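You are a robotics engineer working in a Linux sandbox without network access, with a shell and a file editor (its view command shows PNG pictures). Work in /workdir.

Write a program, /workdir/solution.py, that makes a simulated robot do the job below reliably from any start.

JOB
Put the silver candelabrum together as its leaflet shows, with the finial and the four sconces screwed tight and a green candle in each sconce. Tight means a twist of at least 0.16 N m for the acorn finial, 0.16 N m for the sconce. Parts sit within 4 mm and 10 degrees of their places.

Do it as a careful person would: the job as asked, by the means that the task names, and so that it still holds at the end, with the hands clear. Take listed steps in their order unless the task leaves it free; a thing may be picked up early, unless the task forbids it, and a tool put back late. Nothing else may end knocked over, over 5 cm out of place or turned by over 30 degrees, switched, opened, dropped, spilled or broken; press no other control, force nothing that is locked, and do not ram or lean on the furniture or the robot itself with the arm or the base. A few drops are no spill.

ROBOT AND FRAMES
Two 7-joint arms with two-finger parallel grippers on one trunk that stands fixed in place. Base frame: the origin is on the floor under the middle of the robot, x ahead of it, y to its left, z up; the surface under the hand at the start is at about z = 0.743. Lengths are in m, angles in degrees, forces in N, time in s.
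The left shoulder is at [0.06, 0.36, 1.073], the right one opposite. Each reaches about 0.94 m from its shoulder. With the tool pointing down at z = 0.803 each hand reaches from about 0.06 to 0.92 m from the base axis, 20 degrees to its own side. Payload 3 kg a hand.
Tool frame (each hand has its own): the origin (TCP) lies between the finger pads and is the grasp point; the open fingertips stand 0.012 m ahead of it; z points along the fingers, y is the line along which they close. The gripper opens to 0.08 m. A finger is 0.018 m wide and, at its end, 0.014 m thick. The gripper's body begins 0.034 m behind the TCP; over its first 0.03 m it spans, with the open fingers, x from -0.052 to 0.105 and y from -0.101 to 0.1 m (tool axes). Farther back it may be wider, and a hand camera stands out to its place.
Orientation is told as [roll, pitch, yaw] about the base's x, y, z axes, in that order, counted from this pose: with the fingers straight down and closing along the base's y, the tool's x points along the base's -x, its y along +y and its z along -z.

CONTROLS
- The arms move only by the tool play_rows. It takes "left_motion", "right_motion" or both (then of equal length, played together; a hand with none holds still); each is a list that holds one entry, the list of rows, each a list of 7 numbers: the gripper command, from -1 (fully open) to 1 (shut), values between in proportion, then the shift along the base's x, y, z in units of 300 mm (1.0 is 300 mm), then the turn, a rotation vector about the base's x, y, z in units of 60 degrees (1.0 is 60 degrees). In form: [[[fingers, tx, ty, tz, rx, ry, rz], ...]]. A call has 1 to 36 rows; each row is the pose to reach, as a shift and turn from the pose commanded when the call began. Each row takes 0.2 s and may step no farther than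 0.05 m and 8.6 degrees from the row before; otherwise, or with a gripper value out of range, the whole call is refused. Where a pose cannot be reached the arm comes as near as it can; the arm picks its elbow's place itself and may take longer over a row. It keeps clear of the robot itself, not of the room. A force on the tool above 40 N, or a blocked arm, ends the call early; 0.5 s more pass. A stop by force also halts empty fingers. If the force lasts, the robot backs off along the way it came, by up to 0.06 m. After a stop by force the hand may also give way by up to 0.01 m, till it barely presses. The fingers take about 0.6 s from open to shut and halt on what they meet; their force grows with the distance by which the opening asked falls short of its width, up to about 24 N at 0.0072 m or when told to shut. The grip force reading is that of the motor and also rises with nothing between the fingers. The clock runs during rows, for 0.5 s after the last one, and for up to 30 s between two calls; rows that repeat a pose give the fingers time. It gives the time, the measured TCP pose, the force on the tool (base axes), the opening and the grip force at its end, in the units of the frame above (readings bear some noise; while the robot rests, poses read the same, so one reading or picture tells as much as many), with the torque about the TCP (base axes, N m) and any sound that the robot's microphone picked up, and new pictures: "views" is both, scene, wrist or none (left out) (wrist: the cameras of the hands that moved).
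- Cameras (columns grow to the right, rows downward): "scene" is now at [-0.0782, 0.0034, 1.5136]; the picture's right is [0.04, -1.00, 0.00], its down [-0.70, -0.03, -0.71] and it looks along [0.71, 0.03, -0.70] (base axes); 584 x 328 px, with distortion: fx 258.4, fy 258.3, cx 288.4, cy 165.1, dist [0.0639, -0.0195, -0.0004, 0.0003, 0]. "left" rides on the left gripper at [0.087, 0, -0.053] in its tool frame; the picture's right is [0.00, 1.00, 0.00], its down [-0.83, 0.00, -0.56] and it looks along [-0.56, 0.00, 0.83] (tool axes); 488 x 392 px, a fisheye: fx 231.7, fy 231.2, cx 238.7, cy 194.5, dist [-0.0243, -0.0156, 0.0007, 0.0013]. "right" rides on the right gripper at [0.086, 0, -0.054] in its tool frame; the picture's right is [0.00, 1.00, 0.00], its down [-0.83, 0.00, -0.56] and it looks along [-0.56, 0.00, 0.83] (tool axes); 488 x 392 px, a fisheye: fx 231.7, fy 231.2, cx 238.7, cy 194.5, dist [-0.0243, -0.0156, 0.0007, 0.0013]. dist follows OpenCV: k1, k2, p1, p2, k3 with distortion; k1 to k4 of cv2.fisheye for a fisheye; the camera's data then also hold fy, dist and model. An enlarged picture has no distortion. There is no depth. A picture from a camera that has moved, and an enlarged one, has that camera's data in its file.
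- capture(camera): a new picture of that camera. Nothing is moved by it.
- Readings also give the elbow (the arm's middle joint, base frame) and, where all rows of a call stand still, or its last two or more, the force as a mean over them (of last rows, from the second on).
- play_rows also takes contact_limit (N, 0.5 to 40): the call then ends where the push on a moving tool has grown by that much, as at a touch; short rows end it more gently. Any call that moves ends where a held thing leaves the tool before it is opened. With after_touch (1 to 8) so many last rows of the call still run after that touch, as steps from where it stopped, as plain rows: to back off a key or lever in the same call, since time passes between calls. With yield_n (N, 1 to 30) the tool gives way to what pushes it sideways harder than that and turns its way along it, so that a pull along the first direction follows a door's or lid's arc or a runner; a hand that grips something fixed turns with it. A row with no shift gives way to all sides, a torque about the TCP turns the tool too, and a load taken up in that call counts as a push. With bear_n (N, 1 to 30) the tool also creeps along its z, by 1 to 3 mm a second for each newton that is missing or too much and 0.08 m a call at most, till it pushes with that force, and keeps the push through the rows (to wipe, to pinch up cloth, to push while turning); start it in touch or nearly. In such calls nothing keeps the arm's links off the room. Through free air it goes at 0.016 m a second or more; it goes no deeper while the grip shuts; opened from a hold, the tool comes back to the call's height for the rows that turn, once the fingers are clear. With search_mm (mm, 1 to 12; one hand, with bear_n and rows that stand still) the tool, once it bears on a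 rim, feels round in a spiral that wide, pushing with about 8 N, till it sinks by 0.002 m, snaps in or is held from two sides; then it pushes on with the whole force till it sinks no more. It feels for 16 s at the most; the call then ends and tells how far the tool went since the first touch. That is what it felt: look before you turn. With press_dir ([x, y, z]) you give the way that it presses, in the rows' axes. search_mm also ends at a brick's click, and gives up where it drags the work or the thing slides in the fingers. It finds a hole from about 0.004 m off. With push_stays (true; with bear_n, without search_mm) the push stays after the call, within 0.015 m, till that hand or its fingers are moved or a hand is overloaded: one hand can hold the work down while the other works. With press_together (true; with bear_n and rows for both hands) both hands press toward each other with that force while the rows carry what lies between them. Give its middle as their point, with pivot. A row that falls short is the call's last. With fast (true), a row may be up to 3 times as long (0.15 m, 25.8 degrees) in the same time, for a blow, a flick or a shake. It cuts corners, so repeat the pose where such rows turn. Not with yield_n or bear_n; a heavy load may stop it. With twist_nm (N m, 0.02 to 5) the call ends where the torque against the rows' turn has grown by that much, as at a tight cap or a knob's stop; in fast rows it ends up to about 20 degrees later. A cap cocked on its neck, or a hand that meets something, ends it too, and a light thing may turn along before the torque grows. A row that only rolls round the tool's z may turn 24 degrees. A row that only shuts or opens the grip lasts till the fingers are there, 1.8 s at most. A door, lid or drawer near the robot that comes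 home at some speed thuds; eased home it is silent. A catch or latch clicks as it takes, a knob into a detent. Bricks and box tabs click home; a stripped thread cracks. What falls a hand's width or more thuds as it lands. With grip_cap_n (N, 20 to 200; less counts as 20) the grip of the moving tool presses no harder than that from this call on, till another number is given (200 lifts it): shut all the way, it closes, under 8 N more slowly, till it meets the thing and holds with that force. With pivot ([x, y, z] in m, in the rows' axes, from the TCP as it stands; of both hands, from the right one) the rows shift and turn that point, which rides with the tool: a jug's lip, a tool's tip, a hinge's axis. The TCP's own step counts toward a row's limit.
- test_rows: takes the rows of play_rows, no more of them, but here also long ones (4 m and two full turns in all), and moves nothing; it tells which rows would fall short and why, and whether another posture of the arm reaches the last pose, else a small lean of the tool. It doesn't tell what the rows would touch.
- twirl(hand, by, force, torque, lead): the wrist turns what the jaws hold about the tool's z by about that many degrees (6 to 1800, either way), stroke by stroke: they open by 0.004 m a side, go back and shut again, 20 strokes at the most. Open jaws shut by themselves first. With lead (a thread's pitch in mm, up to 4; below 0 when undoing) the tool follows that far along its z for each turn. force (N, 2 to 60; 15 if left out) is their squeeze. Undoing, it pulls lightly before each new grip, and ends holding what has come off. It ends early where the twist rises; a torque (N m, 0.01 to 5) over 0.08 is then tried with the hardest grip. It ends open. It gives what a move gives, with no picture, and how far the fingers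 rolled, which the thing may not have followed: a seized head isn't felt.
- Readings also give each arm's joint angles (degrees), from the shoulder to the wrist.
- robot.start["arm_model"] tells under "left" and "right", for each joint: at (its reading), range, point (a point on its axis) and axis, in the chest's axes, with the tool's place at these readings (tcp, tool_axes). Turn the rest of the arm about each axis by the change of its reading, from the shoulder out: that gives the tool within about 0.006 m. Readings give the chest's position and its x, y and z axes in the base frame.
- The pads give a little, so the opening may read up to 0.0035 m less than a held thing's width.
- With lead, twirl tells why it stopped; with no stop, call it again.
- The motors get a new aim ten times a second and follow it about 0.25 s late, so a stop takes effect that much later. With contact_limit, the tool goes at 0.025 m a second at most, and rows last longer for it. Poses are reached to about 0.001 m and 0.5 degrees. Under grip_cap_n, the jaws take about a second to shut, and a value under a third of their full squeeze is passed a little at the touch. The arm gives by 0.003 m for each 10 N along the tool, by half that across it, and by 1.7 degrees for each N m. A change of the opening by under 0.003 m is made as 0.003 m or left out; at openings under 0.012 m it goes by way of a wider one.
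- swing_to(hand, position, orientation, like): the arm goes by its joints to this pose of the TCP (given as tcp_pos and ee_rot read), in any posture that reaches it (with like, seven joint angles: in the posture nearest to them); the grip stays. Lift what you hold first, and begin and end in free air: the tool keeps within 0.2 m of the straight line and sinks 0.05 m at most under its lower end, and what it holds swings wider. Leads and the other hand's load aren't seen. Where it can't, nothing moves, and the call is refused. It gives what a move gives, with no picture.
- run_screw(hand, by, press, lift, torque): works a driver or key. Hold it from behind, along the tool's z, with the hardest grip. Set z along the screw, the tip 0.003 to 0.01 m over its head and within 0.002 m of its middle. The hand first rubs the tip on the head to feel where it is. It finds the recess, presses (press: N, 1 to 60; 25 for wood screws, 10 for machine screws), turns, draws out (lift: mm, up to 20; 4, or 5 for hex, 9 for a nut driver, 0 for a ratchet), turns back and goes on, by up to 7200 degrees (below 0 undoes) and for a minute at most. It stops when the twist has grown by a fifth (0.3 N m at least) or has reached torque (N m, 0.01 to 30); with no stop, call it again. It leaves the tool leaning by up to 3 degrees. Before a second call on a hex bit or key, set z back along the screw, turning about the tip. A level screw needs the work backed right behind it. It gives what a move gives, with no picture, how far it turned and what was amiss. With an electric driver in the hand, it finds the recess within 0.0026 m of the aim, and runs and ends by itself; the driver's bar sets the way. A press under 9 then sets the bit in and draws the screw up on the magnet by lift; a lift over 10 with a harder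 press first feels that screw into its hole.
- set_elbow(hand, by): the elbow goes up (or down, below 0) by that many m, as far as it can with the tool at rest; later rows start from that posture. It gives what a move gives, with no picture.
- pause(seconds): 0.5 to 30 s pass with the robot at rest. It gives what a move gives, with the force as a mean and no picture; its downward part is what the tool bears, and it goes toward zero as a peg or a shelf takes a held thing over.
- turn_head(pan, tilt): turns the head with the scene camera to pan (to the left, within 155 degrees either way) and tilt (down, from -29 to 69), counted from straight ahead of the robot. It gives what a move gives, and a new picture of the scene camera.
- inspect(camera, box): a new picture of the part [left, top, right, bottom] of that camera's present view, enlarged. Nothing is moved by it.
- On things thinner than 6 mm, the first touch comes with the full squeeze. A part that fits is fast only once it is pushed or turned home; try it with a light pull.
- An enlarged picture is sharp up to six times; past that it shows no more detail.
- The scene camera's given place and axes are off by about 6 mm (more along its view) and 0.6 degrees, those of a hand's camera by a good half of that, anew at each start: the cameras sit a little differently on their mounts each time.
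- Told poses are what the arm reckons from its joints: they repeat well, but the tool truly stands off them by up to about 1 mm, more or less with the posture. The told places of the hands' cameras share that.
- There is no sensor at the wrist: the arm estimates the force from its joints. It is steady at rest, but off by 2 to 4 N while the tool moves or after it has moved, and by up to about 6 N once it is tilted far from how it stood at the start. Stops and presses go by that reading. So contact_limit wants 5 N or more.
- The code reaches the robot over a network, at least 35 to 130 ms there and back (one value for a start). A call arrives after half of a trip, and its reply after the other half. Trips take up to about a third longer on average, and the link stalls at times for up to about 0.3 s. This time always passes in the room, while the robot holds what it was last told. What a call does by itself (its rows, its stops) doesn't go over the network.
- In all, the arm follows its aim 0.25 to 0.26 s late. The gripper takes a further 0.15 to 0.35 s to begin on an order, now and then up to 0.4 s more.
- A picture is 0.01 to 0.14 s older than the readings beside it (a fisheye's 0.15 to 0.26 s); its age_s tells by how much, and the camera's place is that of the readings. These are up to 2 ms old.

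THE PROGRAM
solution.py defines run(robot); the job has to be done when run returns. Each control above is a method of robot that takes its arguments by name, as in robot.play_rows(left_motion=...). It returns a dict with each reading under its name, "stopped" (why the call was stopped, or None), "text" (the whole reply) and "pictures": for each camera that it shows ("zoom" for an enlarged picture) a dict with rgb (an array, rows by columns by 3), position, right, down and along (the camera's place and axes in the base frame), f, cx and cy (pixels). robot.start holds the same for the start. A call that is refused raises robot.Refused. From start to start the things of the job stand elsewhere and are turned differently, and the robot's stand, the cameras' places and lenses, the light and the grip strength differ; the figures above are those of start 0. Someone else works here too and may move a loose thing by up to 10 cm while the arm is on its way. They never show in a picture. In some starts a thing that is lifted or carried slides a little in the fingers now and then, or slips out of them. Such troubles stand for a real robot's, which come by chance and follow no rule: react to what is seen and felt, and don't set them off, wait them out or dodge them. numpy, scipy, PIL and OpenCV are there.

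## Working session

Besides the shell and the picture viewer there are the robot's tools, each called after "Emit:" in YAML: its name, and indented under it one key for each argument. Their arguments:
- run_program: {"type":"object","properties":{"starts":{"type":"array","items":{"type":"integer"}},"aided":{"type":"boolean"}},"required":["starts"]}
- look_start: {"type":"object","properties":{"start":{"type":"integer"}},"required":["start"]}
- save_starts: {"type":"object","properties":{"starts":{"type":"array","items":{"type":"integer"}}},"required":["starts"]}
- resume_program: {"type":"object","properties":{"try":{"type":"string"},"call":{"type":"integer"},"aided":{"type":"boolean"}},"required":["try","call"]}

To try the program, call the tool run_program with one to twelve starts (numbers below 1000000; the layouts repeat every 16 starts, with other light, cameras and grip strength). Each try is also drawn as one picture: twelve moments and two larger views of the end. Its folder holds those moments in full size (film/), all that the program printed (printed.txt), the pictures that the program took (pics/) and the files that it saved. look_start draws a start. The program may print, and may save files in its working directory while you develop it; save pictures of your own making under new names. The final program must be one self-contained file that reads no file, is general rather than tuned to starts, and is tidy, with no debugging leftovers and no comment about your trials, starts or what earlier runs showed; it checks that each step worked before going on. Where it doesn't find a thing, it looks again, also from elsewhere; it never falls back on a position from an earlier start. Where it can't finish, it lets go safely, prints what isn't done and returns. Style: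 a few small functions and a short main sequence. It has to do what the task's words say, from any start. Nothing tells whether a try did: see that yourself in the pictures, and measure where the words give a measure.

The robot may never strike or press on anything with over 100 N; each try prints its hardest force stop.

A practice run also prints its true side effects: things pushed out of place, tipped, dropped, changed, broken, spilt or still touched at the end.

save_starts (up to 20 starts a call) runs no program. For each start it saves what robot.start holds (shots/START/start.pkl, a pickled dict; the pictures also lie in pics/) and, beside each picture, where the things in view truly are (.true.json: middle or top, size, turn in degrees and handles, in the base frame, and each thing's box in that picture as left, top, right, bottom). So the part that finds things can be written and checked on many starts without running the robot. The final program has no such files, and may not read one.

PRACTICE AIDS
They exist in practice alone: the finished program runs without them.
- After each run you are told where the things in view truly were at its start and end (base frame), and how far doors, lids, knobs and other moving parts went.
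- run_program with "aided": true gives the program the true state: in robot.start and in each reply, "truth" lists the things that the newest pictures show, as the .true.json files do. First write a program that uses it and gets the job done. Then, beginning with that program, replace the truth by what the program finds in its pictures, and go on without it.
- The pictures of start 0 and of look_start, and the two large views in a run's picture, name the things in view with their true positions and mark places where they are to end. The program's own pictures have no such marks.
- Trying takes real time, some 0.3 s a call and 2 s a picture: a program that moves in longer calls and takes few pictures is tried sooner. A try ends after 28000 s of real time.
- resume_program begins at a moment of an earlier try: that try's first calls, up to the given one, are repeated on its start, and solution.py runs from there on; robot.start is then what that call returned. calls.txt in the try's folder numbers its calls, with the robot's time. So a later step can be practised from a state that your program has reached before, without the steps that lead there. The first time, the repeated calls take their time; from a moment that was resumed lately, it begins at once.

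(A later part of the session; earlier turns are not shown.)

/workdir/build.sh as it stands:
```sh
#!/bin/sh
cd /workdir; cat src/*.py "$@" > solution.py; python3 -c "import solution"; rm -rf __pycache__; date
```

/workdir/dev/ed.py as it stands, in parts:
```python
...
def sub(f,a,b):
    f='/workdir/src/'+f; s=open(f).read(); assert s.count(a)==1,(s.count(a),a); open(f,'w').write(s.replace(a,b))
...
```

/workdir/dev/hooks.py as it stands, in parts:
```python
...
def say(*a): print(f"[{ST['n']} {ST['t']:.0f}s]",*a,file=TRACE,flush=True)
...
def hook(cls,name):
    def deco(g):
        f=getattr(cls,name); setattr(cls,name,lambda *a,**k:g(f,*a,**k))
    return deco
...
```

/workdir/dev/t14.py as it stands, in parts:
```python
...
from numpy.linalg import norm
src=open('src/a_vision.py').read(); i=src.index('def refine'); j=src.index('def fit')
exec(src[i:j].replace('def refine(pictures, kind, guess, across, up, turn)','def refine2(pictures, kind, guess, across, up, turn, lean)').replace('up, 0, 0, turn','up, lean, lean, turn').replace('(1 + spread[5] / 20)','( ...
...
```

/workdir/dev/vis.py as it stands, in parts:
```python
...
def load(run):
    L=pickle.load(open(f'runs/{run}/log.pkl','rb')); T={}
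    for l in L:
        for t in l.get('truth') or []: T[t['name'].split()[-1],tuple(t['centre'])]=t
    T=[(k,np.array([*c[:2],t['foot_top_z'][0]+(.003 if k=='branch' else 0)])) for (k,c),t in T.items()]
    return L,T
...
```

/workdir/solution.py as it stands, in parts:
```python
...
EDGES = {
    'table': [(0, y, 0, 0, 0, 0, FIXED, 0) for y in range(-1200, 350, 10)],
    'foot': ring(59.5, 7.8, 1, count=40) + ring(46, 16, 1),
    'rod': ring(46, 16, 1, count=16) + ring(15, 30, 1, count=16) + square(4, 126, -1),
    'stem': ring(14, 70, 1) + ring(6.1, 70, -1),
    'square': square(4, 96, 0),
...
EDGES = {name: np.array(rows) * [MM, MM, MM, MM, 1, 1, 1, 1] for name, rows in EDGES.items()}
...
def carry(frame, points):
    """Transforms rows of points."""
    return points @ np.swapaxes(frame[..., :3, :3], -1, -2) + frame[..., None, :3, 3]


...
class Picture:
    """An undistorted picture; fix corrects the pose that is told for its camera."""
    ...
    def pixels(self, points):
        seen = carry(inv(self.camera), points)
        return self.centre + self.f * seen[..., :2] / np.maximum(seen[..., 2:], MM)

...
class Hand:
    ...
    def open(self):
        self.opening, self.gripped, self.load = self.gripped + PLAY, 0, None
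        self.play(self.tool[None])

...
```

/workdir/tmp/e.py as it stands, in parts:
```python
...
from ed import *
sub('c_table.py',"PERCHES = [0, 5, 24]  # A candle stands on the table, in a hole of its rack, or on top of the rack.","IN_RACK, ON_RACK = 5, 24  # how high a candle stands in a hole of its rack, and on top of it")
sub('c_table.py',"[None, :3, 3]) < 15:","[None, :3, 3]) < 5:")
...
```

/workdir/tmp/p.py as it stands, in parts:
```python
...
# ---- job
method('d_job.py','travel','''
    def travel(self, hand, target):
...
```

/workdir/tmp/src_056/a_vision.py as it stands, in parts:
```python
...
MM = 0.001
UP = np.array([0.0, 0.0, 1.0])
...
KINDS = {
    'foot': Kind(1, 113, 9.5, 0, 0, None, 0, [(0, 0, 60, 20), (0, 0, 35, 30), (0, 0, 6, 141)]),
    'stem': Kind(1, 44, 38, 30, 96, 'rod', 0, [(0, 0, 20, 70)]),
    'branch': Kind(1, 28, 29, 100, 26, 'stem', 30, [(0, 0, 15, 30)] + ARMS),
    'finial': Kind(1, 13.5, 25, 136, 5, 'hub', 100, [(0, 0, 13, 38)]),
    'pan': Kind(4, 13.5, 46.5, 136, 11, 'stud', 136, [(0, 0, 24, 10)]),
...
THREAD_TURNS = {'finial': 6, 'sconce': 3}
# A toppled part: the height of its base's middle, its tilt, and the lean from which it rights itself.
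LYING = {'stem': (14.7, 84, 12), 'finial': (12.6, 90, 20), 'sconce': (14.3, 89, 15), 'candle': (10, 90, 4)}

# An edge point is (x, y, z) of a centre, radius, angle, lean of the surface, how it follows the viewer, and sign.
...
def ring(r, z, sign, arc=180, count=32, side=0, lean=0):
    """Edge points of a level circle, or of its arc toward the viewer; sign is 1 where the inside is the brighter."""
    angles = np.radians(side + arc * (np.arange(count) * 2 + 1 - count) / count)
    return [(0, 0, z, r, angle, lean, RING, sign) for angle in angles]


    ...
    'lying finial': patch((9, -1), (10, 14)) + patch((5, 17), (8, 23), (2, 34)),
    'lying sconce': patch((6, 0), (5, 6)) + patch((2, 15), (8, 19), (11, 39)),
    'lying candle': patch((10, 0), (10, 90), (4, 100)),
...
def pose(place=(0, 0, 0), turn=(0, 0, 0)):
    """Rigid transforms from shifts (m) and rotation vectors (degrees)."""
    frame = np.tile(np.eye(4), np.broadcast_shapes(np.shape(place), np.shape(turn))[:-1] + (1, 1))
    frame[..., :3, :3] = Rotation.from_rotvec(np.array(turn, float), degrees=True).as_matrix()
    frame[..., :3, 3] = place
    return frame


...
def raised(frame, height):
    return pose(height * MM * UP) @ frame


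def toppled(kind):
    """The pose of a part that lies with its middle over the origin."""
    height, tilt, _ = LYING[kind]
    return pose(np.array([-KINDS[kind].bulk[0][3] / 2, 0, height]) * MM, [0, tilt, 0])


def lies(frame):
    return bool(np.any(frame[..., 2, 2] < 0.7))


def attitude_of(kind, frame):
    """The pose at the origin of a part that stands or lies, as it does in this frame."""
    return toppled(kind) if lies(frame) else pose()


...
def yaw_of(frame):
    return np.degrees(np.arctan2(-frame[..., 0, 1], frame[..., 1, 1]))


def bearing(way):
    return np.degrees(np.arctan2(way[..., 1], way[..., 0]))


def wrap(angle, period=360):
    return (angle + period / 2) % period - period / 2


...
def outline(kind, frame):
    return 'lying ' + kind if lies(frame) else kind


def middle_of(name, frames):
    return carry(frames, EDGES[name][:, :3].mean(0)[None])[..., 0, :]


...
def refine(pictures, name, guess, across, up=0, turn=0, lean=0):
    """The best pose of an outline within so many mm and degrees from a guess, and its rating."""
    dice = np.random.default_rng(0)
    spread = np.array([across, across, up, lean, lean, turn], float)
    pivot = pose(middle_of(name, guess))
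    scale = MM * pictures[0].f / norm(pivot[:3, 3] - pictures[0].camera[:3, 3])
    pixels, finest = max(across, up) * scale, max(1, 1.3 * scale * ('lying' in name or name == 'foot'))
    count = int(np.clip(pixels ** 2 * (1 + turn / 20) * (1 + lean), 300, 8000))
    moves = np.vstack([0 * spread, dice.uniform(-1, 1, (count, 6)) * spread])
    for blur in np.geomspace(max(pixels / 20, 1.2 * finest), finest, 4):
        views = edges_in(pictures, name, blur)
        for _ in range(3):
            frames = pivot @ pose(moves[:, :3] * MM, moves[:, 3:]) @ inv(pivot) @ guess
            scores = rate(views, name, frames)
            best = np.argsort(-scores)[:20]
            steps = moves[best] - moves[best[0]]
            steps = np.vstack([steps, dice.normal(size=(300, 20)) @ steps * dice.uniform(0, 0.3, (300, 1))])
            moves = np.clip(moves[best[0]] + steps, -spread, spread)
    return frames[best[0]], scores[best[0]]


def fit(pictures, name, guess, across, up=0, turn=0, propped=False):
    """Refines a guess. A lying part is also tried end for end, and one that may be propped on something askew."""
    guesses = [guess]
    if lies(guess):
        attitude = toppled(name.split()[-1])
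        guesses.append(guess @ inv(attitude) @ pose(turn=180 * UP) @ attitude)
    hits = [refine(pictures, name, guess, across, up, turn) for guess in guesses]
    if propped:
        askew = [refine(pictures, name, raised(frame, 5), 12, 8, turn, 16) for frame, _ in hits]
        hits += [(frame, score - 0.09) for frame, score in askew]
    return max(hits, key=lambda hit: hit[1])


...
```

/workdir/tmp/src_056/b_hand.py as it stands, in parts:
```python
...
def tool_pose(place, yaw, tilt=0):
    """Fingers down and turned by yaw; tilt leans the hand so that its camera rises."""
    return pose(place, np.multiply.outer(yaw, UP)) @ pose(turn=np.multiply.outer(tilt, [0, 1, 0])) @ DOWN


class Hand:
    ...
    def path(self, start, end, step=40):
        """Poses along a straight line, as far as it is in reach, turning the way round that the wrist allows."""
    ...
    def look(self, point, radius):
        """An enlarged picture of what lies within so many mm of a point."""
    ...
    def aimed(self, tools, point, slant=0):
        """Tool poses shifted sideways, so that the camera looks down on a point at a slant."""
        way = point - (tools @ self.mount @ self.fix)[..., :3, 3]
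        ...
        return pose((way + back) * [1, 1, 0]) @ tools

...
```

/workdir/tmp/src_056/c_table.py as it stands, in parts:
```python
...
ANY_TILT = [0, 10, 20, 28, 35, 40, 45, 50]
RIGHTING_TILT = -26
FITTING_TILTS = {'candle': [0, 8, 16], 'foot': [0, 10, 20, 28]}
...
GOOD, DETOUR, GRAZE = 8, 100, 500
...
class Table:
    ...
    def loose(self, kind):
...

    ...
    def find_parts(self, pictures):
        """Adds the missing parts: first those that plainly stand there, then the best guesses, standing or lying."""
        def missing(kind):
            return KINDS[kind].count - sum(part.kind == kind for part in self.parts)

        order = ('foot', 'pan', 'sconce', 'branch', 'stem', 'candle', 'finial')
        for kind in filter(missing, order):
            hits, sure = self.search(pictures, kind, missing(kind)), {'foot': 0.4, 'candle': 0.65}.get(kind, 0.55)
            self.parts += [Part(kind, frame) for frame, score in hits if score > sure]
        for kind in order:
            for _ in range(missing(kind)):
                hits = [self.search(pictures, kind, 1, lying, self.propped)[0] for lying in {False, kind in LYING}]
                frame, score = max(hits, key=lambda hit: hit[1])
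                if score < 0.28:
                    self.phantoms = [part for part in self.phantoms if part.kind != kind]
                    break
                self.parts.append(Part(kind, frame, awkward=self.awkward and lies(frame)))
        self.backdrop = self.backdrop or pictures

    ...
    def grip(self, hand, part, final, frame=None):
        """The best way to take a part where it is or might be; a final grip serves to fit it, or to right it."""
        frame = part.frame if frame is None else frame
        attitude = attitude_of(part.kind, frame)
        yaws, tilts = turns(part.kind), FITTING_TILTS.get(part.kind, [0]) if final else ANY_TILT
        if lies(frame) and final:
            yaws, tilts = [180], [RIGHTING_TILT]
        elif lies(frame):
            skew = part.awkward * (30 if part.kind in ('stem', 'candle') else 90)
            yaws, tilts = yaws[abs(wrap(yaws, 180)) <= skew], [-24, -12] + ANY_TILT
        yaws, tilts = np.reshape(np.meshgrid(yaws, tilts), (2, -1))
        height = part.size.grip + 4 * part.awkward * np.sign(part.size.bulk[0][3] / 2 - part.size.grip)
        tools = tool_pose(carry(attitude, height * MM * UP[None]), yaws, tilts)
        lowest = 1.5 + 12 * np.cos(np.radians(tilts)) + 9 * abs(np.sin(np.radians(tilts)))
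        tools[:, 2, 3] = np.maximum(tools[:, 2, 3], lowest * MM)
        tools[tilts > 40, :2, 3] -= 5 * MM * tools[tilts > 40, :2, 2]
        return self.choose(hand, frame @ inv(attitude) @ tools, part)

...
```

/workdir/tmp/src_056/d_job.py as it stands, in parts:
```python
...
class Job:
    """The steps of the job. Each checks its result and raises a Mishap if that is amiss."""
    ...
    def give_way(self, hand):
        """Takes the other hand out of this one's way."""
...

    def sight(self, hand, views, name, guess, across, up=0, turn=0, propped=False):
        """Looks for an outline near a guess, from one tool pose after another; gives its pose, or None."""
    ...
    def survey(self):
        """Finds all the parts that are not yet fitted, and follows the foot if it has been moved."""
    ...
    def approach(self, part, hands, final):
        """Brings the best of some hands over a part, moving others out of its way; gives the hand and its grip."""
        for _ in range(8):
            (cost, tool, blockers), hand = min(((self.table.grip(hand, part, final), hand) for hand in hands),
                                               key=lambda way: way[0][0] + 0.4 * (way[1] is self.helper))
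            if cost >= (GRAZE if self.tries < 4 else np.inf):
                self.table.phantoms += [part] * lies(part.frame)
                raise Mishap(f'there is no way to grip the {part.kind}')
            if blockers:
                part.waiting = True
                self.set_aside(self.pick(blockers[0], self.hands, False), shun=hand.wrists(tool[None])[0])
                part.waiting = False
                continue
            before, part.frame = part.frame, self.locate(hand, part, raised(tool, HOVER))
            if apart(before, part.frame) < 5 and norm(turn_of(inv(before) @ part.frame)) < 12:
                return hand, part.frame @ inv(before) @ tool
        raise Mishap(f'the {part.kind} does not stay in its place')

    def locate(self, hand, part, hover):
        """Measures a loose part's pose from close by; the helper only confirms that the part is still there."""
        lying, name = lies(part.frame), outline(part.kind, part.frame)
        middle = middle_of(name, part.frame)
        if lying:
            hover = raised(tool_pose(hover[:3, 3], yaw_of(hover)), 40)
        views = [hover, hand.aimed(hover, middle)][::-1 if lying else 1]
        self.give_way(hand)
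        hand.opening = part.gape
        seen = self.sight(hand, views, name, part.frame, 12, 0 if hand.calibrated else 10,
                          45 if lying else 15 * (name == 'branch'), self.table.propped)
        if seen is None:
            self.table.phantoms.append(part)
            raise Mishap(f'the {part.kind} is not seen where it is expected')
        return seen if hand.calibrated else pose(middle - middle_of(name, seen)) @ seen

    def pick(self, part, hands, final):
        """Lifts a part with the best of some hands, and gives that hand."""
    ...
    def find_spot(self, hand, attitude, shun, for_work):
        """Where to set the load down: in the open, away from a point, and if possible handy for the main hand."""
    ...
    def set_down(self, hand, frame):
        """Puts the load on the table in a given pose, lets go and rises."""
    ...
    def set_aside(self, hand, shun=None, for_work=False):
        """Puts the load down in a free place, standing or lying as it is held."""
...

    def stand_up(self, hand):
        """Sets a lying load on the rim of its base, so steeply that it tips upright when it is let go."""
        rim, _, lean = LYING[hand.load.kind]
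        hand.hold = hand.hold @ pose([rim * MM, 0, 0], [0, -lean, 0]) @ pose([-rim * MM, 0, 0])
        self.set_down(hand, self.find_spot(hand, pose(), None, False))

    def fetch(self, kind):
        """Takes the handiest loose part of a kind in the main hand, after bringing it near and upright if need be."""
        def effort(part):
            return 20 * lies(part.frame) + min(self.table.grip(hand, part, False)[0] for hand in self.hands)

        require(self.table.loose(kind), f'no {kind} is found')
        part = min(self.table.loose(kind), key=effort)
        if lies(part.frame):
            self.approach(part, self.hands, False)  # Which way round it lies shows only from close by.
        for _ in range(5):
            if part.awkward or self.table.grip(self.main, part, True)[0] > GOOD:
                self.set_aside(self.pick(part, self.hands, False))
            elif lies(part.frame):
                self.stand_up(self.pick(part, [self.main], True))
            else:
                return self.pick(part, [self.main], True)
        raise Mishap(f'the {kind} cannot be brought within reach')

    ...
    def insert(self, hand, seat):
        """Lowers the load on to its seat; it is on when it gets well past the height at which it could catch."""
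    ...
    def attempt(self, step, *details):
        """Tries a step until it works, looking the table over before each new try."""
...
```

```bash
cd /workdir && python3 - <<'E'
import sys; sys.path.insert(0,'dev')
from ed import sub
sub('a_vision.py',"""# A toppled part: the height of its base's middle, its tilt, and the lean from which it rights itself.
LYING = {'stem': (14.7, 84, 12), 'finial': (12.6, 90, 20), 'sconce': (14.3, 89, 15), 'candle': (10, 90, 4)}
""","""# A toppled part: the height of its base's middle and its tilt; the rim and the lean from which it rights itself.
LYING = {'stem': (14.7, 84, 14.7, 12), 'finial': (12.6, 90, 12.6, 20), 'pan': (10, 180, 30, 90),
         'sconce': (14.3, 89, 14.3, 15), 'candle': (10, 90, 10, 4)}
""")
sub('a_vision.py',"""    'lying sconce':""","""    'lying pan': ring(24, 10, 1, count=48) + ring(3.75, 0, -1, count=16),
    'lying sconce':""")
sub('a_vision.py',"""    height, tilt, _ = LYING[kind]
    return pose(np.array([-KINDS[kind].bulk[0][3] / 2, 0, height]) * MM, [0, tilt, 0])
""",'''    height, tilt = LYING[kind][:2]
    frame = pose(height * MM * UP, [0, tilt, 0])
    return pose(centre_of(kind, frame) * [-1, -1, 0]) @ frame


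def end_for_end(kind, frame):
    """The pose of a lying part when it is turned round, or of a pan when it is turned over."""
    attitude = toppled(kind)
    return frame @ (attitude if kind == 'pan' else inv(attitude) @ pose(turn=180 * UP) @ attitude)
''')
sub('a_vision.py','''def toppled(kind):''','''def centre_of(kind, frame):
    return frame[:3, 3] + frame[:3, 2] * KINDS[kind].bulk[0][3] / 2 * MM


def toppled(kind):''')
sub('a_vision.py','''def attitude_of(kind, frame):''','''def on_side(frame):
    return bool(np.any(abs(frame[..., 2, 2]) < 0.7))


def attitude_of(kind, frame):''')
sub('a_vision.py',"('lying' in name or name == 'foot')","(on_side(guess) or name == 'foot')")
sub('a_vision.py',"""    guesses = [guess]
    if lies(guess):
        attitude = toppled(name.split()[-1])
        guesses.append(guess @ inv(attitude) @ pose(turn=180 * UP) @ attitude)
    hits = [refine(pictures, name, guess, across, up, turn) for guess in guesses]
    if propped:
        askew = [refine(pictures, name, raised(frame, 5), 12, 8, turn, 16) for frame, _ in hits]
""","""    kind = name.split()[-1]
    guesses = [guess, end_for_end(kind, guess)] if lies(guess) else [guess]
    hits = [refine(pictures, outline(kind, frame), frame, across, up, turn) for frame in guesses]
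    if propped:
        askew = [refine(pictures, outline(kind, frame), raised(frame, 5), 12, 8, turn, 16) for frame, _ in hits]
""")
sub('c_table.py',"""        if lies(frame) and final:
            yaws, tilts = [180], [RIGHTING_TILT]
        elif lies(frame):
            skew = part.awkward * (30 if part.kind in ('stem', 'candle') else 90)
            yaws, tilts = yaws[abs(wrap(yaws, 180)) <= skew], [-24, -12] + ANY_TILT
""","""        if lies(frame):
            tilts = [RIGHTING_TILT] if final else [-24, -12] + ANY_TILT
        if on_side(frame):
            skew = part.awkward * (30 if part.kind in ('stem', 'candle') else 90)
            yaws = [180] if final else yaws[abs(wrap(yaws, 180)) <= skew]
""")
sub('c_table.py',"awkward=self.awkward and lies(frame)","awkward=self.awkward and on_side(frame)")
sub('d_job.py',"""        lying, name = lies(part.frame), outline(part.kind, part.frame)
        middle = middle_of(name, part.frame)
        if lying:
            hover = raised(tool_pose(hover[:3, 3], yaw_of(hover)), 40)
        views = [hover, hand.aimed(hover, middle)][::-1 if lying else 1]
        self.give_way(hand)
        hand.opening = part.gape
        seen = self.sight(hand, views, name, part.frame, 12, 0 if hand.calibrated else 10,
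                          45 if lying else 15 * (name == 'branch'), self.table.propped)
""","""        guess, rolled, middle = part.frame, on_side(part.frame), centre_of(part.kind, part.frame)
        if rolled:
            hover = raised(tool_pose(hover[:3, 3], yaw_of(hover)), 40)
        elif part.kind == 'pan' and not lies(guess):  # Taken as lying, it is tried either way up.
            guess = end_for_end('pan', guess)
        views = [hover, hand.aimed(hover, middle)][::-1 if rolled else 1]
        self.give_way(hand)
        hand.opening = part.gape
        seen = self.sight(hand, views, outline(part.kind, guess), guess, 12, 0 if hand.calibrated else 10,
                          45 if rolled else 15 * (part.kind == 'branch'), self.table.propped)
""")
sub('d_job.py',"pose(middle - middle_of(name, seen)) @ seen","pose(middle - centre_of(part.kind, seen)) @ seen")
sub('d_job.py','''        """Sets a lying load on the rim of its base, so steeply that it tips upright when it is let go."""
        rim, _, lean = LYING[hand.load.kind]
        hand.hold = hand.hold @ pose([rim * MM, 0, 0], [0, -lean, 0]) @ pose([-rim * MM, 0, 0])
''','''        """Sets a lying load on its rim, so steeply that it tips upright when it is let go."""
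        (rim, lean), spin = LYING[hand.load.kind][2:], pose(turn=bearing(hand.hold[2]) * UP)
        hand.hold = hand.hold @ spin @ pose([rim * MM, 0, 0], [0, -lean, 0]) @ pose([-rim * MM, 0, 0])
''')
sub('d_job.py',"""            elif lies(part.frame):
                self.stand_up(self.pick(part, [self.main], True))
            else:
                return self.pick(part, [self.main], True)
""","""                continue
            hand = self.pick(part, [self.main], True)
            if not lies(part.frame):
                return hand
            self.stand_up(hand)
""")
E
cat src/*.py | awk 'length>120'
cat dev/hooks.py > dev/flip.py; cat >> dev/flip.py <<'E'

def pans_true(job,where):
    job.main.look(where,60)
    return [(np.round(t['centre'],3).tolist(),t['tilt']) for t in ST['truth'] if 'pan' in t['name'] and norm((t['centre']-where)[:2])<.12]
def overturn(job,part):
    hand=job.main
    if job.table.grip(hand,part,True)[0]>GOOD: job.set_aside(job.pick(part,job.hands,False))
    FITTING_TILTS['pan']=[-26]
    try: job.pick(part,[hand],True)
    finally: del FITTING_TILTS['pan']
    spin=pose(turn=bearing(hand.hold[2])*UP)
    hand.hold=hand.hold@spin@pose([.03,0,0],[0,-112,0])@pose([-.03,0,-.028])
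    job.set_down(hand,job.find_spot(hand,pose(),None,False))
    say('OVERTURNED',part.frame[:3,3].round(3),pans_true(job,part.frame[:3,3]))
@hook(Job,'stand_up')
def _(f,s,h):
    p=h.load; say('STANDUP w',h.width); f(s,h); say('STOOD',p.frame[:3,3].round(3),pans_true(s,p.frame[:3,3]))
def _run(robot):
    job=Job(robot)
    def turn():
        overturn(job,min(job.table.loose('pan'),key=lambda p:job.table.grip(job.main,p,True)[0]))
    def right():
        L=[p for p in job.table.loose('pan') if any('pan' in t['name'] and t['tilt']>20 and norm((t['centre']-p.frame[:3,3])[:2])<.02 for t in ST['all'].values())]
        say('UPTURNED',len(L))
        if L:
            old=job.table.loose; job.table.loose=lambda k:L
            try: job.set_aside(job.fetch('pan'))
            finally: job.table.loose=old
    for i in range(3):
        job.attempt(turn); job.tries=1; job.survey(); job.attempt(right)
E
./build.sh dev/flip.py
```

```text
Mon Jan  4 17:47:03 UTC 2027
```

Emit:
run_program:
  starts: [61018]
  aided: true

```text
start 61018: the program ran to its end; ended at 1010 s after 384 calls; force stops 0; side effects: none; picture: runs/059_start61018/film.png
truly, at the start (base frame, m): candelabrum foot middle [0.727, 0.016, 0.804], turned -78.0 degrees; baluster stem middle [0.642, 0.19, 0.769], turned -80.0 degrees; four-armed branch middle [0.846, 0.21, 0.756], turned -88.0 degrees; drip pan middle [0.556, -0.075, 0.739], turned -84.0 degrees; green candle middle [0.554, -0.288, 0.789], turned -74.0 degrees; drip pan middle [0.68, -0.098, 0.739], turned -98.0 degrees; green candle middle [0.611, -0.271, 0.789], turned -74.0 degrees; drip pan middle [0.775, -0.105, 0.739], turned -95.0 degrees; green candle middle [0.669, -0.254, 0.789], turned -74.0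 degrees; drip pan middle [0.861, -0.052, 0.739], turned -97.0 degrees; green candle middle [0.727, -0.237, 0.789], turned -74.0 degrees; acorn finial middle [0.579, 0.237, 0.753], turned -90.0 degrees; sconce middle [0.552, -0.146, 0.753], turned -66.0 degrees; sconce middle [0.63, -0.16, 0.753], turned -97.0 degrees; sconce middle [0.715, -0.167, 0.753], turned -95.0 degrees; sconce middle [0.795, -0.168, 0.753], turned -119.0 degrees
truly, at the end (base frame, m): candelabrum foot middle [0.727, 0.016, 0.804], turned -78.0 degrees; baluster stem middle [0.642, 0.19, 0.769], turned -80.0 degrees; four-armed branch middle [0.846, 0.21, 0.756], turned -88.0 degrees; drip pan middle [0.745, -0.778, 0.744], turned 141.0 degrees; green candle middle [0.554, -0.288, 0.789], turned -74.0 degrees; drip pan middle [0.68, -0.098, 0.739], turned -98.0 degrees; green candle middle [0.611, -0.271, 0.789], turned -74.0 degrees; drip pan middle [0.588, -0.441, 0.739], turned -161.0 degrees; green candle middle [0.669, -0.254, 0.789], turned -74.0 degrees; drip pan middle [0.861, -0.052, 0.739], turned -97.0 degrees; green candle middle [0.727, -0.237, 0.789], turned -74.0 degrees; acorn finial middle [0.579, 0.237, 0.753], turned -90.0 degrees; sconce middle [0.62, -0.121, 0.753], turned -78.0 degrees; sconce middle [0.63, -0.16, 0.753], turned -97.0 degrees; sconce middle [0.712, -0.354, 0.753], turned -105.0 degrees; sconce middle [0.795, -0.168, 0.753], turned -119.0 degrees
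Setback: the pan has slipped
Setback: the pan is not seen where it is expected
Setback: the pan is not seen where it is expected
Setback: the pan is not seen where it is expected
Setback: there is no way to grip the pan
Setback: the pan is not seen where it is expected
Setback: the pan is not seen where it is expected
Setback: the pan is not seen where it is expected
```

```bash
cd /workdir && cp tmp/solution_056.py solution.py; grep -v "SHORT" runs/059*/trace.txt | cut -c1-170 | head -90
```

```text
[27 38s]   mount [-0.2  2.3  0.8] [-0.72 -0.15  0.12] [ 0.5558 -0.0748  0.742 ] 0.34
[27 38s] SURVEY 0.734 [0.734] 16 fo[0.727 0.017] pa[ 0.556 -0.075] pa[ 0.68  -0.098] pa[ 0.775 -0.104] pa[ 0.862 -0.052] sc[ 0.715 -0.167] sc[ 0.795 -0.168] sc[ 0.552 -0.
[32 75s]   #13 lying pan 0.84 d [ -0.7   0.7 -10. ] 180.0 err [-0.7  0.6 -0. ] tilt 0
[32 75s] PICK right pan [ 0.555 -0.074  0.75 ] y-75 t26
[38 86s] SPOT [ 0.557 -0.388  0.734]
[40 90s]   STOP play_rows ng left the tool; the commanded pose is now the measured one [-2.2, -2.2, -0.4] [-0.9, -1.0, 1.8]
[40 90s]   HEARD thud
[40 90s] MISHAP the pan has slipped
[52 106s] SURVEY 0.734 [0.734] 16 fo[0.727 0.016] pa[ 0.537 -0.125] pa[ 0.68  -0.098] pa[ 0.775 -0.104] pa[ 0.862 -0.052] sc[ 0.715 -0.167] sc[ 0.795 -0.168] sc[ 0.63  -0
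[57 139s]   #18 lying pan 0.84 d [ -0.7   0.3 -10. ] 180.0 err [-0.1  0.9 -0. ] tilt 0
[57 139s] PICK right pan [ 0.536 -0.125  0.75 ] y-56 t26
[63 150s] SPOT [ 0.564 -0.376  0.734]
[73 175s] OVERTURNED [ 0.564 -0.376  0.734] [([0.609, -0.426, 0.739], 180)]
[84 189s] SURVEY 0.734 [0.734] 16 fo[0.727 0.017] pa[ 0.68  -0.098] pa[ 0.775 -0.104] pa[ 0.862 -0.052] pa[ 0.61  -0.425] sc[ 0.795 -0.168] sc[ 0.715 -0.167] sc[ 0.619 -0
[84 189s] ODD pan [0.609, -0.426] z 5 tilt 180 standing #23
[84 189s] UPTURNED 1
[89 222s]   #24 lying pan 0.42 d [ -1.9   0.6 -10. ] 180.0 err [-1.2  1.2 -0. ] tilt 180
[94 231s]   #25 lying pan 0.55 d [ -0.9   0.2 -10. ] 180.0 err [-0.2  0.9 -0. ] tilt 180
[94 231s] PICK right pan [ 0.609 -0.425  0.747] y-1 t0
[102 248s] SPOT [ 0.625 -0.421  0.734]
[116 274s]   #26 lying pan 0.41 d [0.4 2.1 0. ] 0.0 err [ 0.   0.3 -0. ] tilt 180
[121 283s]   #27 lying pan 0.12 d [-0.8  2.   0. ] 0.0 err [-1.2  0.2 -0. ] tilt 180
[126 291s]   #28 lying pan 0.43 d [ 0.2 -0.1  0. ] 0.0 err [ 0.2  0.3 -0. ] tilt 180
[131 299s]   #29 lying pan 0.13 d [-1.4  0.5  0. ] 0.0 err [-1.4  0.9 -0. ] tilt 180
[131 299s] PICK right pan [ 0.625 -0.419  0.75 ] y178 t26
[139 316s] SPOT [ 0.691 -0.742  0.734]
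[146 330s] OVERTURNED [ 0.691 -0.742  0.734] [([0.745, -0.778, 0.744], 166)]
[159 348s] SURVEY 0.734 [0.734] 16 fo[0.727 0.017] pa[ 0.68  -0.098] pa[ 0.775 -0.104] pa[ 0.862 -0.051] sc[ 0.715 -0.167] sc[ 0.619 -0.12 ] sc[ 0.795 -0.168] sc[ 0.63 -0
[159 348s] ODD pan [0.745, -0.778] z 10 tilt 166 lying #34
[159 348s] UPTURNED 1
[164 390s]   #35 lying pan 0.35 d [-0.1  2.6  0. ] 0.0 err [ 4.  -0.1 -5. ] tilt 166
[169 399s]   #36 lying pan 0.36 d [-2.9  2.4  0. ] 0.0 err [ 1.3 -0.3 -5. ] tilt 166
[169 399s] MISHAP the pan is not seen where it is expected
[181 414s] SURVEY 0.734 [0.734] 16 fo[0.727 0.016] pa[ 0.68  -0.098] pa[ 0.775 -0.104] pa[ 0.861 -0.052] sc[ 0.714 -0.167] sc[ 0.795 -0.168] sc[ 0.619 -0.12 ] sc[ 0.629 -
[181 414s] ODD pan [0.745, -0.778] z 10 tilt 166 lying #40
[181 414s] UPTURNED 1
[186 456s]   #41 lying pan 0.34 d [-0.6  3.1  0. ] 0.0 err [ 3.7  0.2 -5. ] tilt 166
[191 465s]   #42 lying pan 0.34 d [-3.2  2.6  0. ] 0.0 err [ 1.2 -0.3 -5. ] tilt 166
[191 465s] MISHAP the pan is not seen where it is expected
[203 480s] SURVEY 0.734 [0.734] 16 fo[0.727 0.017] pa[ 0.68  -0.098] pa[ 0.775 -0.104] pa[ 0.862 -0.052] sc[ 0.715 -0.167] sc[ 0.795 -0.168] sc[ 0.619 -0.12 ] sc[ 0.63  -
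[203 480s] ODD pan [0.745, -0.778] z 10 tilt 166 lying #46
[203 480s] UPTURNED 1
[208 522s]   #47 lying pan 0.35 d [-0.4  2.3  0. ] 0.0 err [ 3.8 -0.5 -5. ] tilt 166
[213 531s]   #48 lying pan 0.33 d [-3.1  2.3  0. ] 0.0 err [ 1.1 -0.4 -5. ] tilt 166
[213 531s] MISHAP the pan is not seen where it is expected
[228 550s] SURVEY 0.734 [0.734] 16 fo[0.728 0.017] pa[ 0.681 -0.098] pa[ 0.776 -0.104] pa[ 0.863 -0.051] sc[ 0.715 -0.167] sc[ 0.795 -0.168] sc[ 0.619 -0.12 ] sc[ 0.63 -0
[228 550s] ODD pan [0.745, -0.778] z 10 tilt 166 standing #52
[228 550s] UPTURNED 1
[228 550s] MISHAP there is no way to grip the pan
[238 594s] SURVEY 0.734 [0.734] 16 fo[0.727 0.017] pa[ 0.68  -0.098] pa[ 0.775 -0.104] pa[ 0.862 -0.052] sc[ 0.715 -0.167] sc[ 0.795 -0.168] sc[ 0.619 -0.12 ] sc[ 0.629 -
[238 594s] ODD pan [0.745, -0.778] z 10 tilt 166 standing #56
[238 594s] UPTURNED 1
[243 636s]   #57 lying pan 0.21 d [-6.4  2.3  0. ] 0.0 err [-3.2  1.9 -5. ] tilt 166
[248 644s]   #58 lying pan 0.28 d [-2.2  1.1  0. ] 0.0 err [ 1.1  0.7 -5. ] tilt 166
[248 644s] MISHAP the pan is not seen where it is expected
[260 662s] SURVEY 0.734 [0.734] 16 fo[0.727 0.017] pa[ 0.68  -0.098] pa[ 0.775 -0.104] pa[ 0.862 -0.051] sc[ 0.715 -0.167] sc[ 0.795 -0.168] sc[ 0.619 -0.12 ] sc[ 0.629 -
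[260 662s] ODD pan [0.745, -0.778] z 10 tilt 166 lying #62
[260 662s] UPTURNED 1
[265 703s]   #63 lying pan 0.35 d [-0.5  3.3  0. ] 0.0 err [ 3.7 -0.5 -5. ] tilt 166
[270 713s]   #64 lying pan 0.34 d [-3.   3.6  0. ] 0.0 err [ 1.2 -0.2 -5. ] tilt 166
[270 713s] MISHAP the pan is not seen where it is expected
[285 731s] SURVEY 0.734 [0.734] 16 fo[0.727 0.016] pa[ 0.68  -0.098] pa[ 0.775 -0.105] pa[ 0.862 -0.052] sc[ 0.715 -0.167] sc[ 0.795 -0.168] sc[ 0.619 -0.121] sc[ 0.63 -0
[285 731s] ODD pan [0.745, -0.778] z 10 tilt 166 standing #68
[285 731s] UPTURNED 1
[290 774s]   #69 lying pan 0.20 d [-5.9  4.1  0. ] 0.0 err [-2.6  2.1 -5. ] tilt 166
[295 782s]   #70 lying pan 0.29 d [-2.3  3.3  0. ] 0.0 err [ 1.   1.3 -5. ] tilt 166
[295 782s] MISHAP the pan is not seen where it is expected
[307 800s] SURVEY 0.734 [0.734] 15 fo[0.727 0.017] pa[ 0.68  -0.098] pa[ 0.775 -0.104] pa[ 0.862 -0.052] sc[ 0.714 -0.167] sc[ 0.619 -0.12 ] sc[ 0.795 -0.168] sc[ 0.629 -
[307 800s] ODD pan [0.745, -0.778] z 10 tilt 166 missed #74
[307 800s] UPTURNED 0
[311 837s]   #75 sconce 0.85 d [0.3 0.7 0. ] 0.0 err [-0.3  0.7 -0. ] tilt 0
[311 837s] PICK right sconce [ 0.715 -0.166  0.762] y-91 t0
[317 849s] SPOT [ 0.712 -0.353  0.734]
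[330 877s]   #76 lying pan 0.84 d [ -0.7   0.6 -10. ] 180.0 err [-0.7  1.3 -0. ] tilt 0
[330 877s] PICK right pan [ 0.774 -0.104  0.75 ] y-50 t26
[336 889s] SPOT [ 0.545 -0.384  0.734]
[346 913s] OVERTURNED [ 0.545 -0.384  0.734] [([0.594, -0.432, 0.739], 180)]
[359 931s] SURVEY 0.734 [0.734] 16 fo[0.727 0.016] pa[ 0.68  -0.098] pa[ 0.862 -0.052] pa[ 0.595 -0.432] sc[ 0.712 -0.354] sc[ 0.795 -0.168] sc[ 0.619 -0.12 ] sc[ 0.629 -
[359 931s] ODD pan [0.745, -0.778] z 10 tilt 166 lying #81
[359 931s] ODD pan [0.594, -0.432] z 5 tilt 180 standing #81
[359 931s] UPTURNED 2
[363 971s]   #82 lying pan 0.43 d [ -2.    0.2 -10. ] 180.0 err [-1.3  0.6 -0. ] tilt 180
[368 979s]   #83 lying pan 0.59 d [ -1.    0.1 -10. ] 180.0 err [-0.3  0.5 -0. ] tilt 180
[368 979s] PICK right pan [ 0.594 -0.431  0.747] y0 t0
[376 997s] SPOT [ 0.588 -0.44   0.734]
```

```bash
cd /workdir && ./build.sh >/dev/null; cat > dev/dome.py <<'E'
import sys,pickle,glob; sys.path.insert(0,'.'); sys.dont_write_bytecode=True
from solution import *
from PIL import Image
def load(run,l):
    F=sorted(glob.glob(f'{run}/pics/*_zoom.png'),key=lambda f:int(f.split('/')[-1].split('_')[0]))
    rgb=np.array(Image.open(F[l['no']-1]).convert('RGB'))
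    p=Picture(dict(position=[0,0,0],right=[1,0,0],down=[0,1,0],along=[0,0,1],f=l['f'],cx=l['centre'][0],cy=l['centre'][1],rgb=rgb)); p.camera=l['camera']; p.told=l['told']; p.rgb=rgb
    return p
if __name__=='__main__':
    run='runs/059_start61018'; L={l['no']:l for l in pickle.load(open(run+'/log.pkl','rb')) if 'no' in l}
    ims=[]
    for n in (24,25,26,27,82,83):
        l=L[n]; p=load(run,l); t=min((t for t in l['truth'] if 'pan' in t['name']),key=lambda t:norm(t['centre']-l['guess'][:3,3]))
        g=pose([*t['centre'][:2],.734])@toppled('pan')
        res=[]
        for r in (22,22.5,23,23.5,24):
            for z in (3,4,5,6,7,8):
                EDGES['x']=np.array(ring(r,z,1,count=48)+ring(3.75,0,-1,count=16))*[MM,MM,MM,MM,1,1,1,1]
                f,s=refine([p],'x',g,3); res.append((round(float(s),2),r,z,((f-g)[:2,3]/MM).round(1).tolist()))
        print(n,sorted(res)[::-1][:4])
        im=p.rgb.copy(); a=np.radians(range(0,360,10))
        for r,z,c in((24,10,(255,0,0)),(3.75,0,(0,255,0))):
            for q in p.pixels(carry(g,np.c_[r*np.cos(a),r*np.sin(a),z+0*a]*MM)): cv2.circle(im,tuple(q.round().astype(int).tolist()),1,c,-1)
        ims.append(cv2.resize(im,(390,390)))
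    Image.fromarray(np.hstack(ims[:4])).save('tmp/v.png')
E
python3 dev/dome.py
```

```text
24 [(0.79, 24, 3, [0.3, 1.0]), (0.6, 24, 4, [0.6, 1.0]), (0.53, 23.5, 3, [0.0, 1.4]), (0.45, 23.5, 4, [0.1, 1.3])]
25 [(0.72, 24, 3, [-0.2, 1.1]), (0.67, 24, 4, [-0.2, 1.1]), (0.6, 24, 5, [0.1, 1.0]), (0.56, 24, 6, [0.2, 1.0])]
26 [(0.58, 24, 3, [-0.4, 0.5]), (0.52, 23.5, 3, [0.2, 0.3]), (0.48, 23, 3, [0.5, 0.2]), (0.47, 23.5, 4, [-0.4, 0.4])]
27 [(0.13, 23.5, 7, [-1.2, 0.1]), (0.12, 24, 8, [-0.8, -0.0]), (0.12, 24, 7, [-0.6, -0.1]), (0.12, 23.5, 6, [-0.9, 0.0])]
82 [(0.78, 24, 3, [0.2, 0.3]), (0.59, 24, 4, [0.5, 0.3]), (0.53, 23.5, 3, [-0.1, 0.7]), (0.46, 23.5, 4, [-0.0, 0.6])]
83 [(0.72, 24, 3, [-0.3, 0.8]), (0.65, 24, 4, [-0.3, 0.8]), (0.59, 24, 5, [0.0, 0.6]), (0.55, 24, 6, [0.1, 0.7])]
```

View /workdir/tmp/v.png

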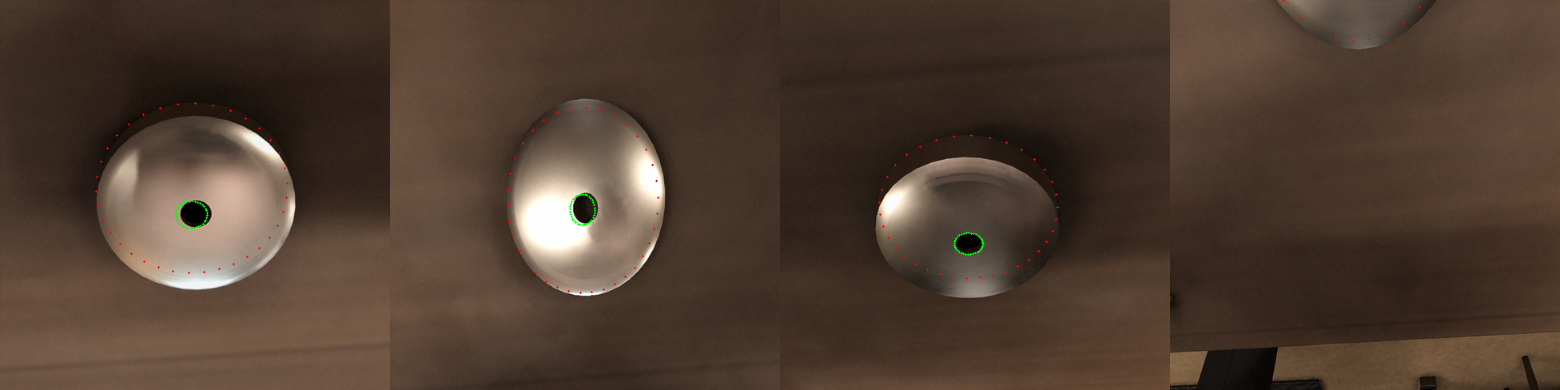

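```bash
cd /workdir && python3 - <<'E'
import sys; sys.path.insert(0,'dev')
from ed import sub
sub('a_vision.py',"'lying pan': ring(24, 10, 1,","'lying pan': ring(24, 3, 1,")
sub('d_job.py',"""        if rolled:
            hover = raised(tool_pose(hover[:3, 3], yaw_of(hover)), 40)
        elif part.kind == 'pan' and not lies(guess):""","""        if lies(guess):
            hover = raised(tool_pose(hover[:3, 3], yaw_of(hover)), 40)
        elif part.kind == 'pan':""")
E
./build.sh >/dev/null; cat > dev/dome2.py <<'E'
import sys; sys.path.insert(0,'dev')
from dome import *
R=[]
for run in sorted(glob.glob('runs/0[45]*/log.pkl')):
    run=run[:-8]
    for l in pickle.load(open(run+'/log.pkl','rb')):
        if l['name'] in('pan','lying pan') and l.get('by')=='sight' and l['guess'][2,3]<.8 and l['truth']:
            T=[t for t in l['truth'] if 'pan' in t['name'] and norm(t['centre']-l['guess'][:3,3])<.014]
            if not T: continue
            try: p=load(run,l)
            except IndexError: continue
            g=l['guess'] if not lies(l['guess']) else end_for_end('pan',l['guess'])
            up=l['axes'][0] if l['axes'] else 0
            a=refine([p],'pan',g,12,up)[1]; b=refine([p],'lying pan',end_for_end('pan',g),12,up)[1]
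            d=p.camera[:3,3]-g[:3,3]; sl=np.degrees(np.arctan2(norm(d[:2]),d[2]))
            R.append((round(float(a-b)*(1 if T[0]['tilt']<90 else -1),2),round(float(a),2),round(float(b),2),round(sl),up,T[0]['tilt'],run[5:],l['no']))
print(len(R))
for r in sorted(R)[:30]: print(*r)
E
timeout 570 python3 dev/dome2.py; cp tmp/solution_056.py solution.py
```

```text
295
-0.02 0.29 0.27 35 0 166 059_start61018 41
0.0 0.27 0.27 35 0 166 059_start61018 63
-0.0 0.29 0.29 35 0 166 059_start61018 35
0.01 0.26 0.27 0 0 166 059_start61018 70
0.01 0.32 0.34 22 0 166 059_start61018 42
0.02 0.07 0.09 1 0 180 059_start61018 27
0.02 0.08 0.1 0 0 180 059_start61018 29
0.02 0.31 0.33 22 0 166 059_start61018 64
0.03 0.28 0.31 0 0 166 059_start61018 58
0.03 0.29 0.32 23 0 166 059_start61018 48
0.05 0.29 0.33 22 0 166 059_start61018 36
0.1 0.19 0.28 35 0 166 059_start61018 47
0.12 0.14 0.27 24 0 166 059_start61018 69
0.13 0.14 0.27 24 0 166 059_start61018 57
0.13 0.59 0.72 0 0 180 059_start61018 83
0.13 0.82 0.7 5 10 0 041_start223 38
0.14 0.86 0.72 6 10 0 047_start415 57
0.15 0.86 0.71 5 10 0 042_start303 38
0.17 0.55 0.72 0 0 180 059_start61018 25
0.19 0.82 0.62 24 10 0 041_start223 33
0.19 0.84 0.65 12 10 0 055_start421 43
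0.19 0.85 0.66 15 10 0 047_start421 36
0.19 0.85 0.66 24 10 0 047_start415 52
0.2 0.83 0.64 19 10 0 042_start305 36
0.2 0.84 0.64 5 10 0 043_start304 38
0.2 0.85 0.65 19 10 0 047_start401 37
0.2 0.85 0.65 25 10 0 042_start303 33
0.2 0.86 0.66 15 10 0 047_start405 45
0.21 0.83 0.61 9 10 0 041_start392 47
0.21 0.83 0.62 19 10 0 057_start61009 42
```

```bash
cd /workdir && ./build.sh dev/flip.py
```

```text
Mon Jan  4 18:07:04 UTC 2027
```

Emit:
run_program:
  starts: [61018,52004]
  aided: true

```text
start 61018: the program ran to its end; ended at 606 s after 245 calls; force stops 0; side effects: none; picture: runs/060_start61018/film.png
truly, at the start (base frame, m): candelabrum foot middle [0.727, 0.016, 0.804], turned -78.0 degrees; baluster stem middle [0.642, 0.19, 0.769], turned -80.0 degrees; four-armed branch middle [0.846, 0.21, 0.756], turned -88.0 degrees; drip pan middle [0.556, -0.075, 0.739], turned -84.0 degrees; green candle middle [0.554, -0.288, 0.789], turned -74.0 degrees; drip pan middle [0.68, -0.098, 0.739], turned -98.0 degrees; green candle middle [0.611, -0.271, 0.789], turned -74.0 degrees; drip pan middle [0.775, -0.105, 0.739], turned -95.0 degrees; green candle middle [0.669, -0.254, 0.789], turned -74.0 degrees; drip pan middle [0.861, -0.052, 0.739], turned -97.0 degrees; green candle middle [0.727, -0.237, 0.789], turned -74.0 degrees; acorn finial middle [0.579, 0.237, 0.753], turned -90.0 degrees; sconce middle [0.552, -0.146, 0.753], turned -66.0 degrees; sconce middle [0.63, -0.16, 0.753], turned -97.0 degrees; sconce middle [0.715, -0.167, 0.753], turned -95.0 degrees; sconce middle [0.795, -0.168, 0.753], turned -119.0 degrees
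truly, at the end (base frame, m): candelabrum foot middle [0.727, 0.016, 0.804], turned -78.0 degrees; baluster stem middle [0.642, 0.19, 0.769], turned -80.0 degrees; four-armed branch middle [0.846, 0.21, 0.756], turned -88.0 degrees; drip pan middle [0.569, -0.473, 0.739], turned -162.0 degrees; green candle middle [0.554, -0.288, 0.789], turned -74.0 degrees; drip pan middle [0.564, -0.564, 0.739], turned 22.0 degrees; green candle middle [0.611, -0.271, 0.789], turned -74.0 degrees; drip pan middle [0.775, -0.105, 0.739], turned -95.0 degrees; green candle middle [0.669, -0.254, 0.789], turned -74.0 degrees; drip pan middle [0.861, -0.052, 0.739], turned -97.0 degrees; green candle middle [0.727, -0.237, 0.789], turned -74.0 degrees; acorn finial middle [0.579, 0.237, 0.753], turned -90.0 degrees; sconce middle [0.552, -0.146, 0.753], turned -66.0 degrees; sconce middle [0.63, -0.16, 0.753], turned -97.0 degrees; sconce middle [0.715, -0.167, 0.753], turned -95.0 degrees; sconce middle [0.795, -0.168, 0.753], turned -119.0 degrees
Setback: the pan is not seen where it is expected
Setback: the fingers missed the pan
Setback: the pan is not seen where it is expected

start 52004: the program ran to its end; ended at 810 s after 329 calls; force stops 0; side effects: cdl pan0 on the floor; picture: runs/060_start52004/film.png
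truly, at the start (base frame, m): candelabrum foot middle [0.517, 0.513, 0.818], turned -62.0 degrees; baluster stem middle [0.355, 0.568, 0.783], turned -74.0 degrees; four-armed branch middle [0.437, 0.735, 0.77], turned -72.0 degrees; drip pan middle [0.414, 0.432, 0.753], turned -64.0 degrees; green candle middle [0.588, 0.224, 0.803], turned -58.0 degrees; drip pan middle [0.586, 0.417, 0.753], turned -46.0 degrees; green candle middle [0.639, 0.256, 0.803], turned -58.0 degrees; drip pan middle [0.646, 0.463, 0.753], turned -51.0 degrees; green candle middle [0.69, 0.287, 0.803], turned -58.0 degrees; drip pan middle [0.631, 0.602, 0.753], turned -78.0 degrees; green candle middle [0.741, 0.319, 0.803], turned -58.0 degrees; acorn finial middle [0.305, 0.635, 0.767], turned -32.0 degrees; sconce middle [0.548, 0.292, 0.767], turned -35.0 degrees; sconce middle [0.6, 0.35, 0.767], turned -64.0 degrees; sconce middle [0.705, 0.422, 0.767], turned -33.0 degrees; sconce middle [0.753, 0.458, 0.767], turned -32.0 degrees
truly, at the end (base frame, m): candelabrum foot middle [0.753, 0.137, 0.818], turned -109.0 degrees; baluster stem middle [0.355, 0.568, 0.783], turned -74.0 degrees; four-armed branch middle [0.437, 0.735, 0.77], turned -72.0 degrees; drip pan middle [0.246, 0.684, 0.013], turned 39.0 degrees; green candle middle [0.588, 0.224, 0.803], turned -58.0 degrees; drip pan middle [0.586, 0.417, 0.753], turned -46.0 degrees; green candle middle [0.639, 0.256, 0.803], turned -58.0 degrees; drip pan middle [0.646, 0.463, 0.753], turned -51.0 degrees; green candle middle [0.69, 0.287, 0.803], turned -58.0 degrees; drip pan middle [0.452, 0.429, 0.753], turned -48.0 degrees; green candle middle [0.741, 0.319, 0.803], turned -58.0 degrees; acorn finial middle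 [0.305, 0.635, 0.767], turned -32.0 degrees; sconce middle [0.548, 0.292, 0.767], turned -35.0 degrees; sconce middle [0.6, 0.35, 0.767], turned -64.0 degrees; sconce middle [0.705, 0.422, 0.767], turned -33.0 degrees; sconce middle [0.753, 0.458, 0.767], turned -32.0 degrees
Setback: the pan has slipped
Setback: the pan has slipped
Setback: the fingers missed the pan
```

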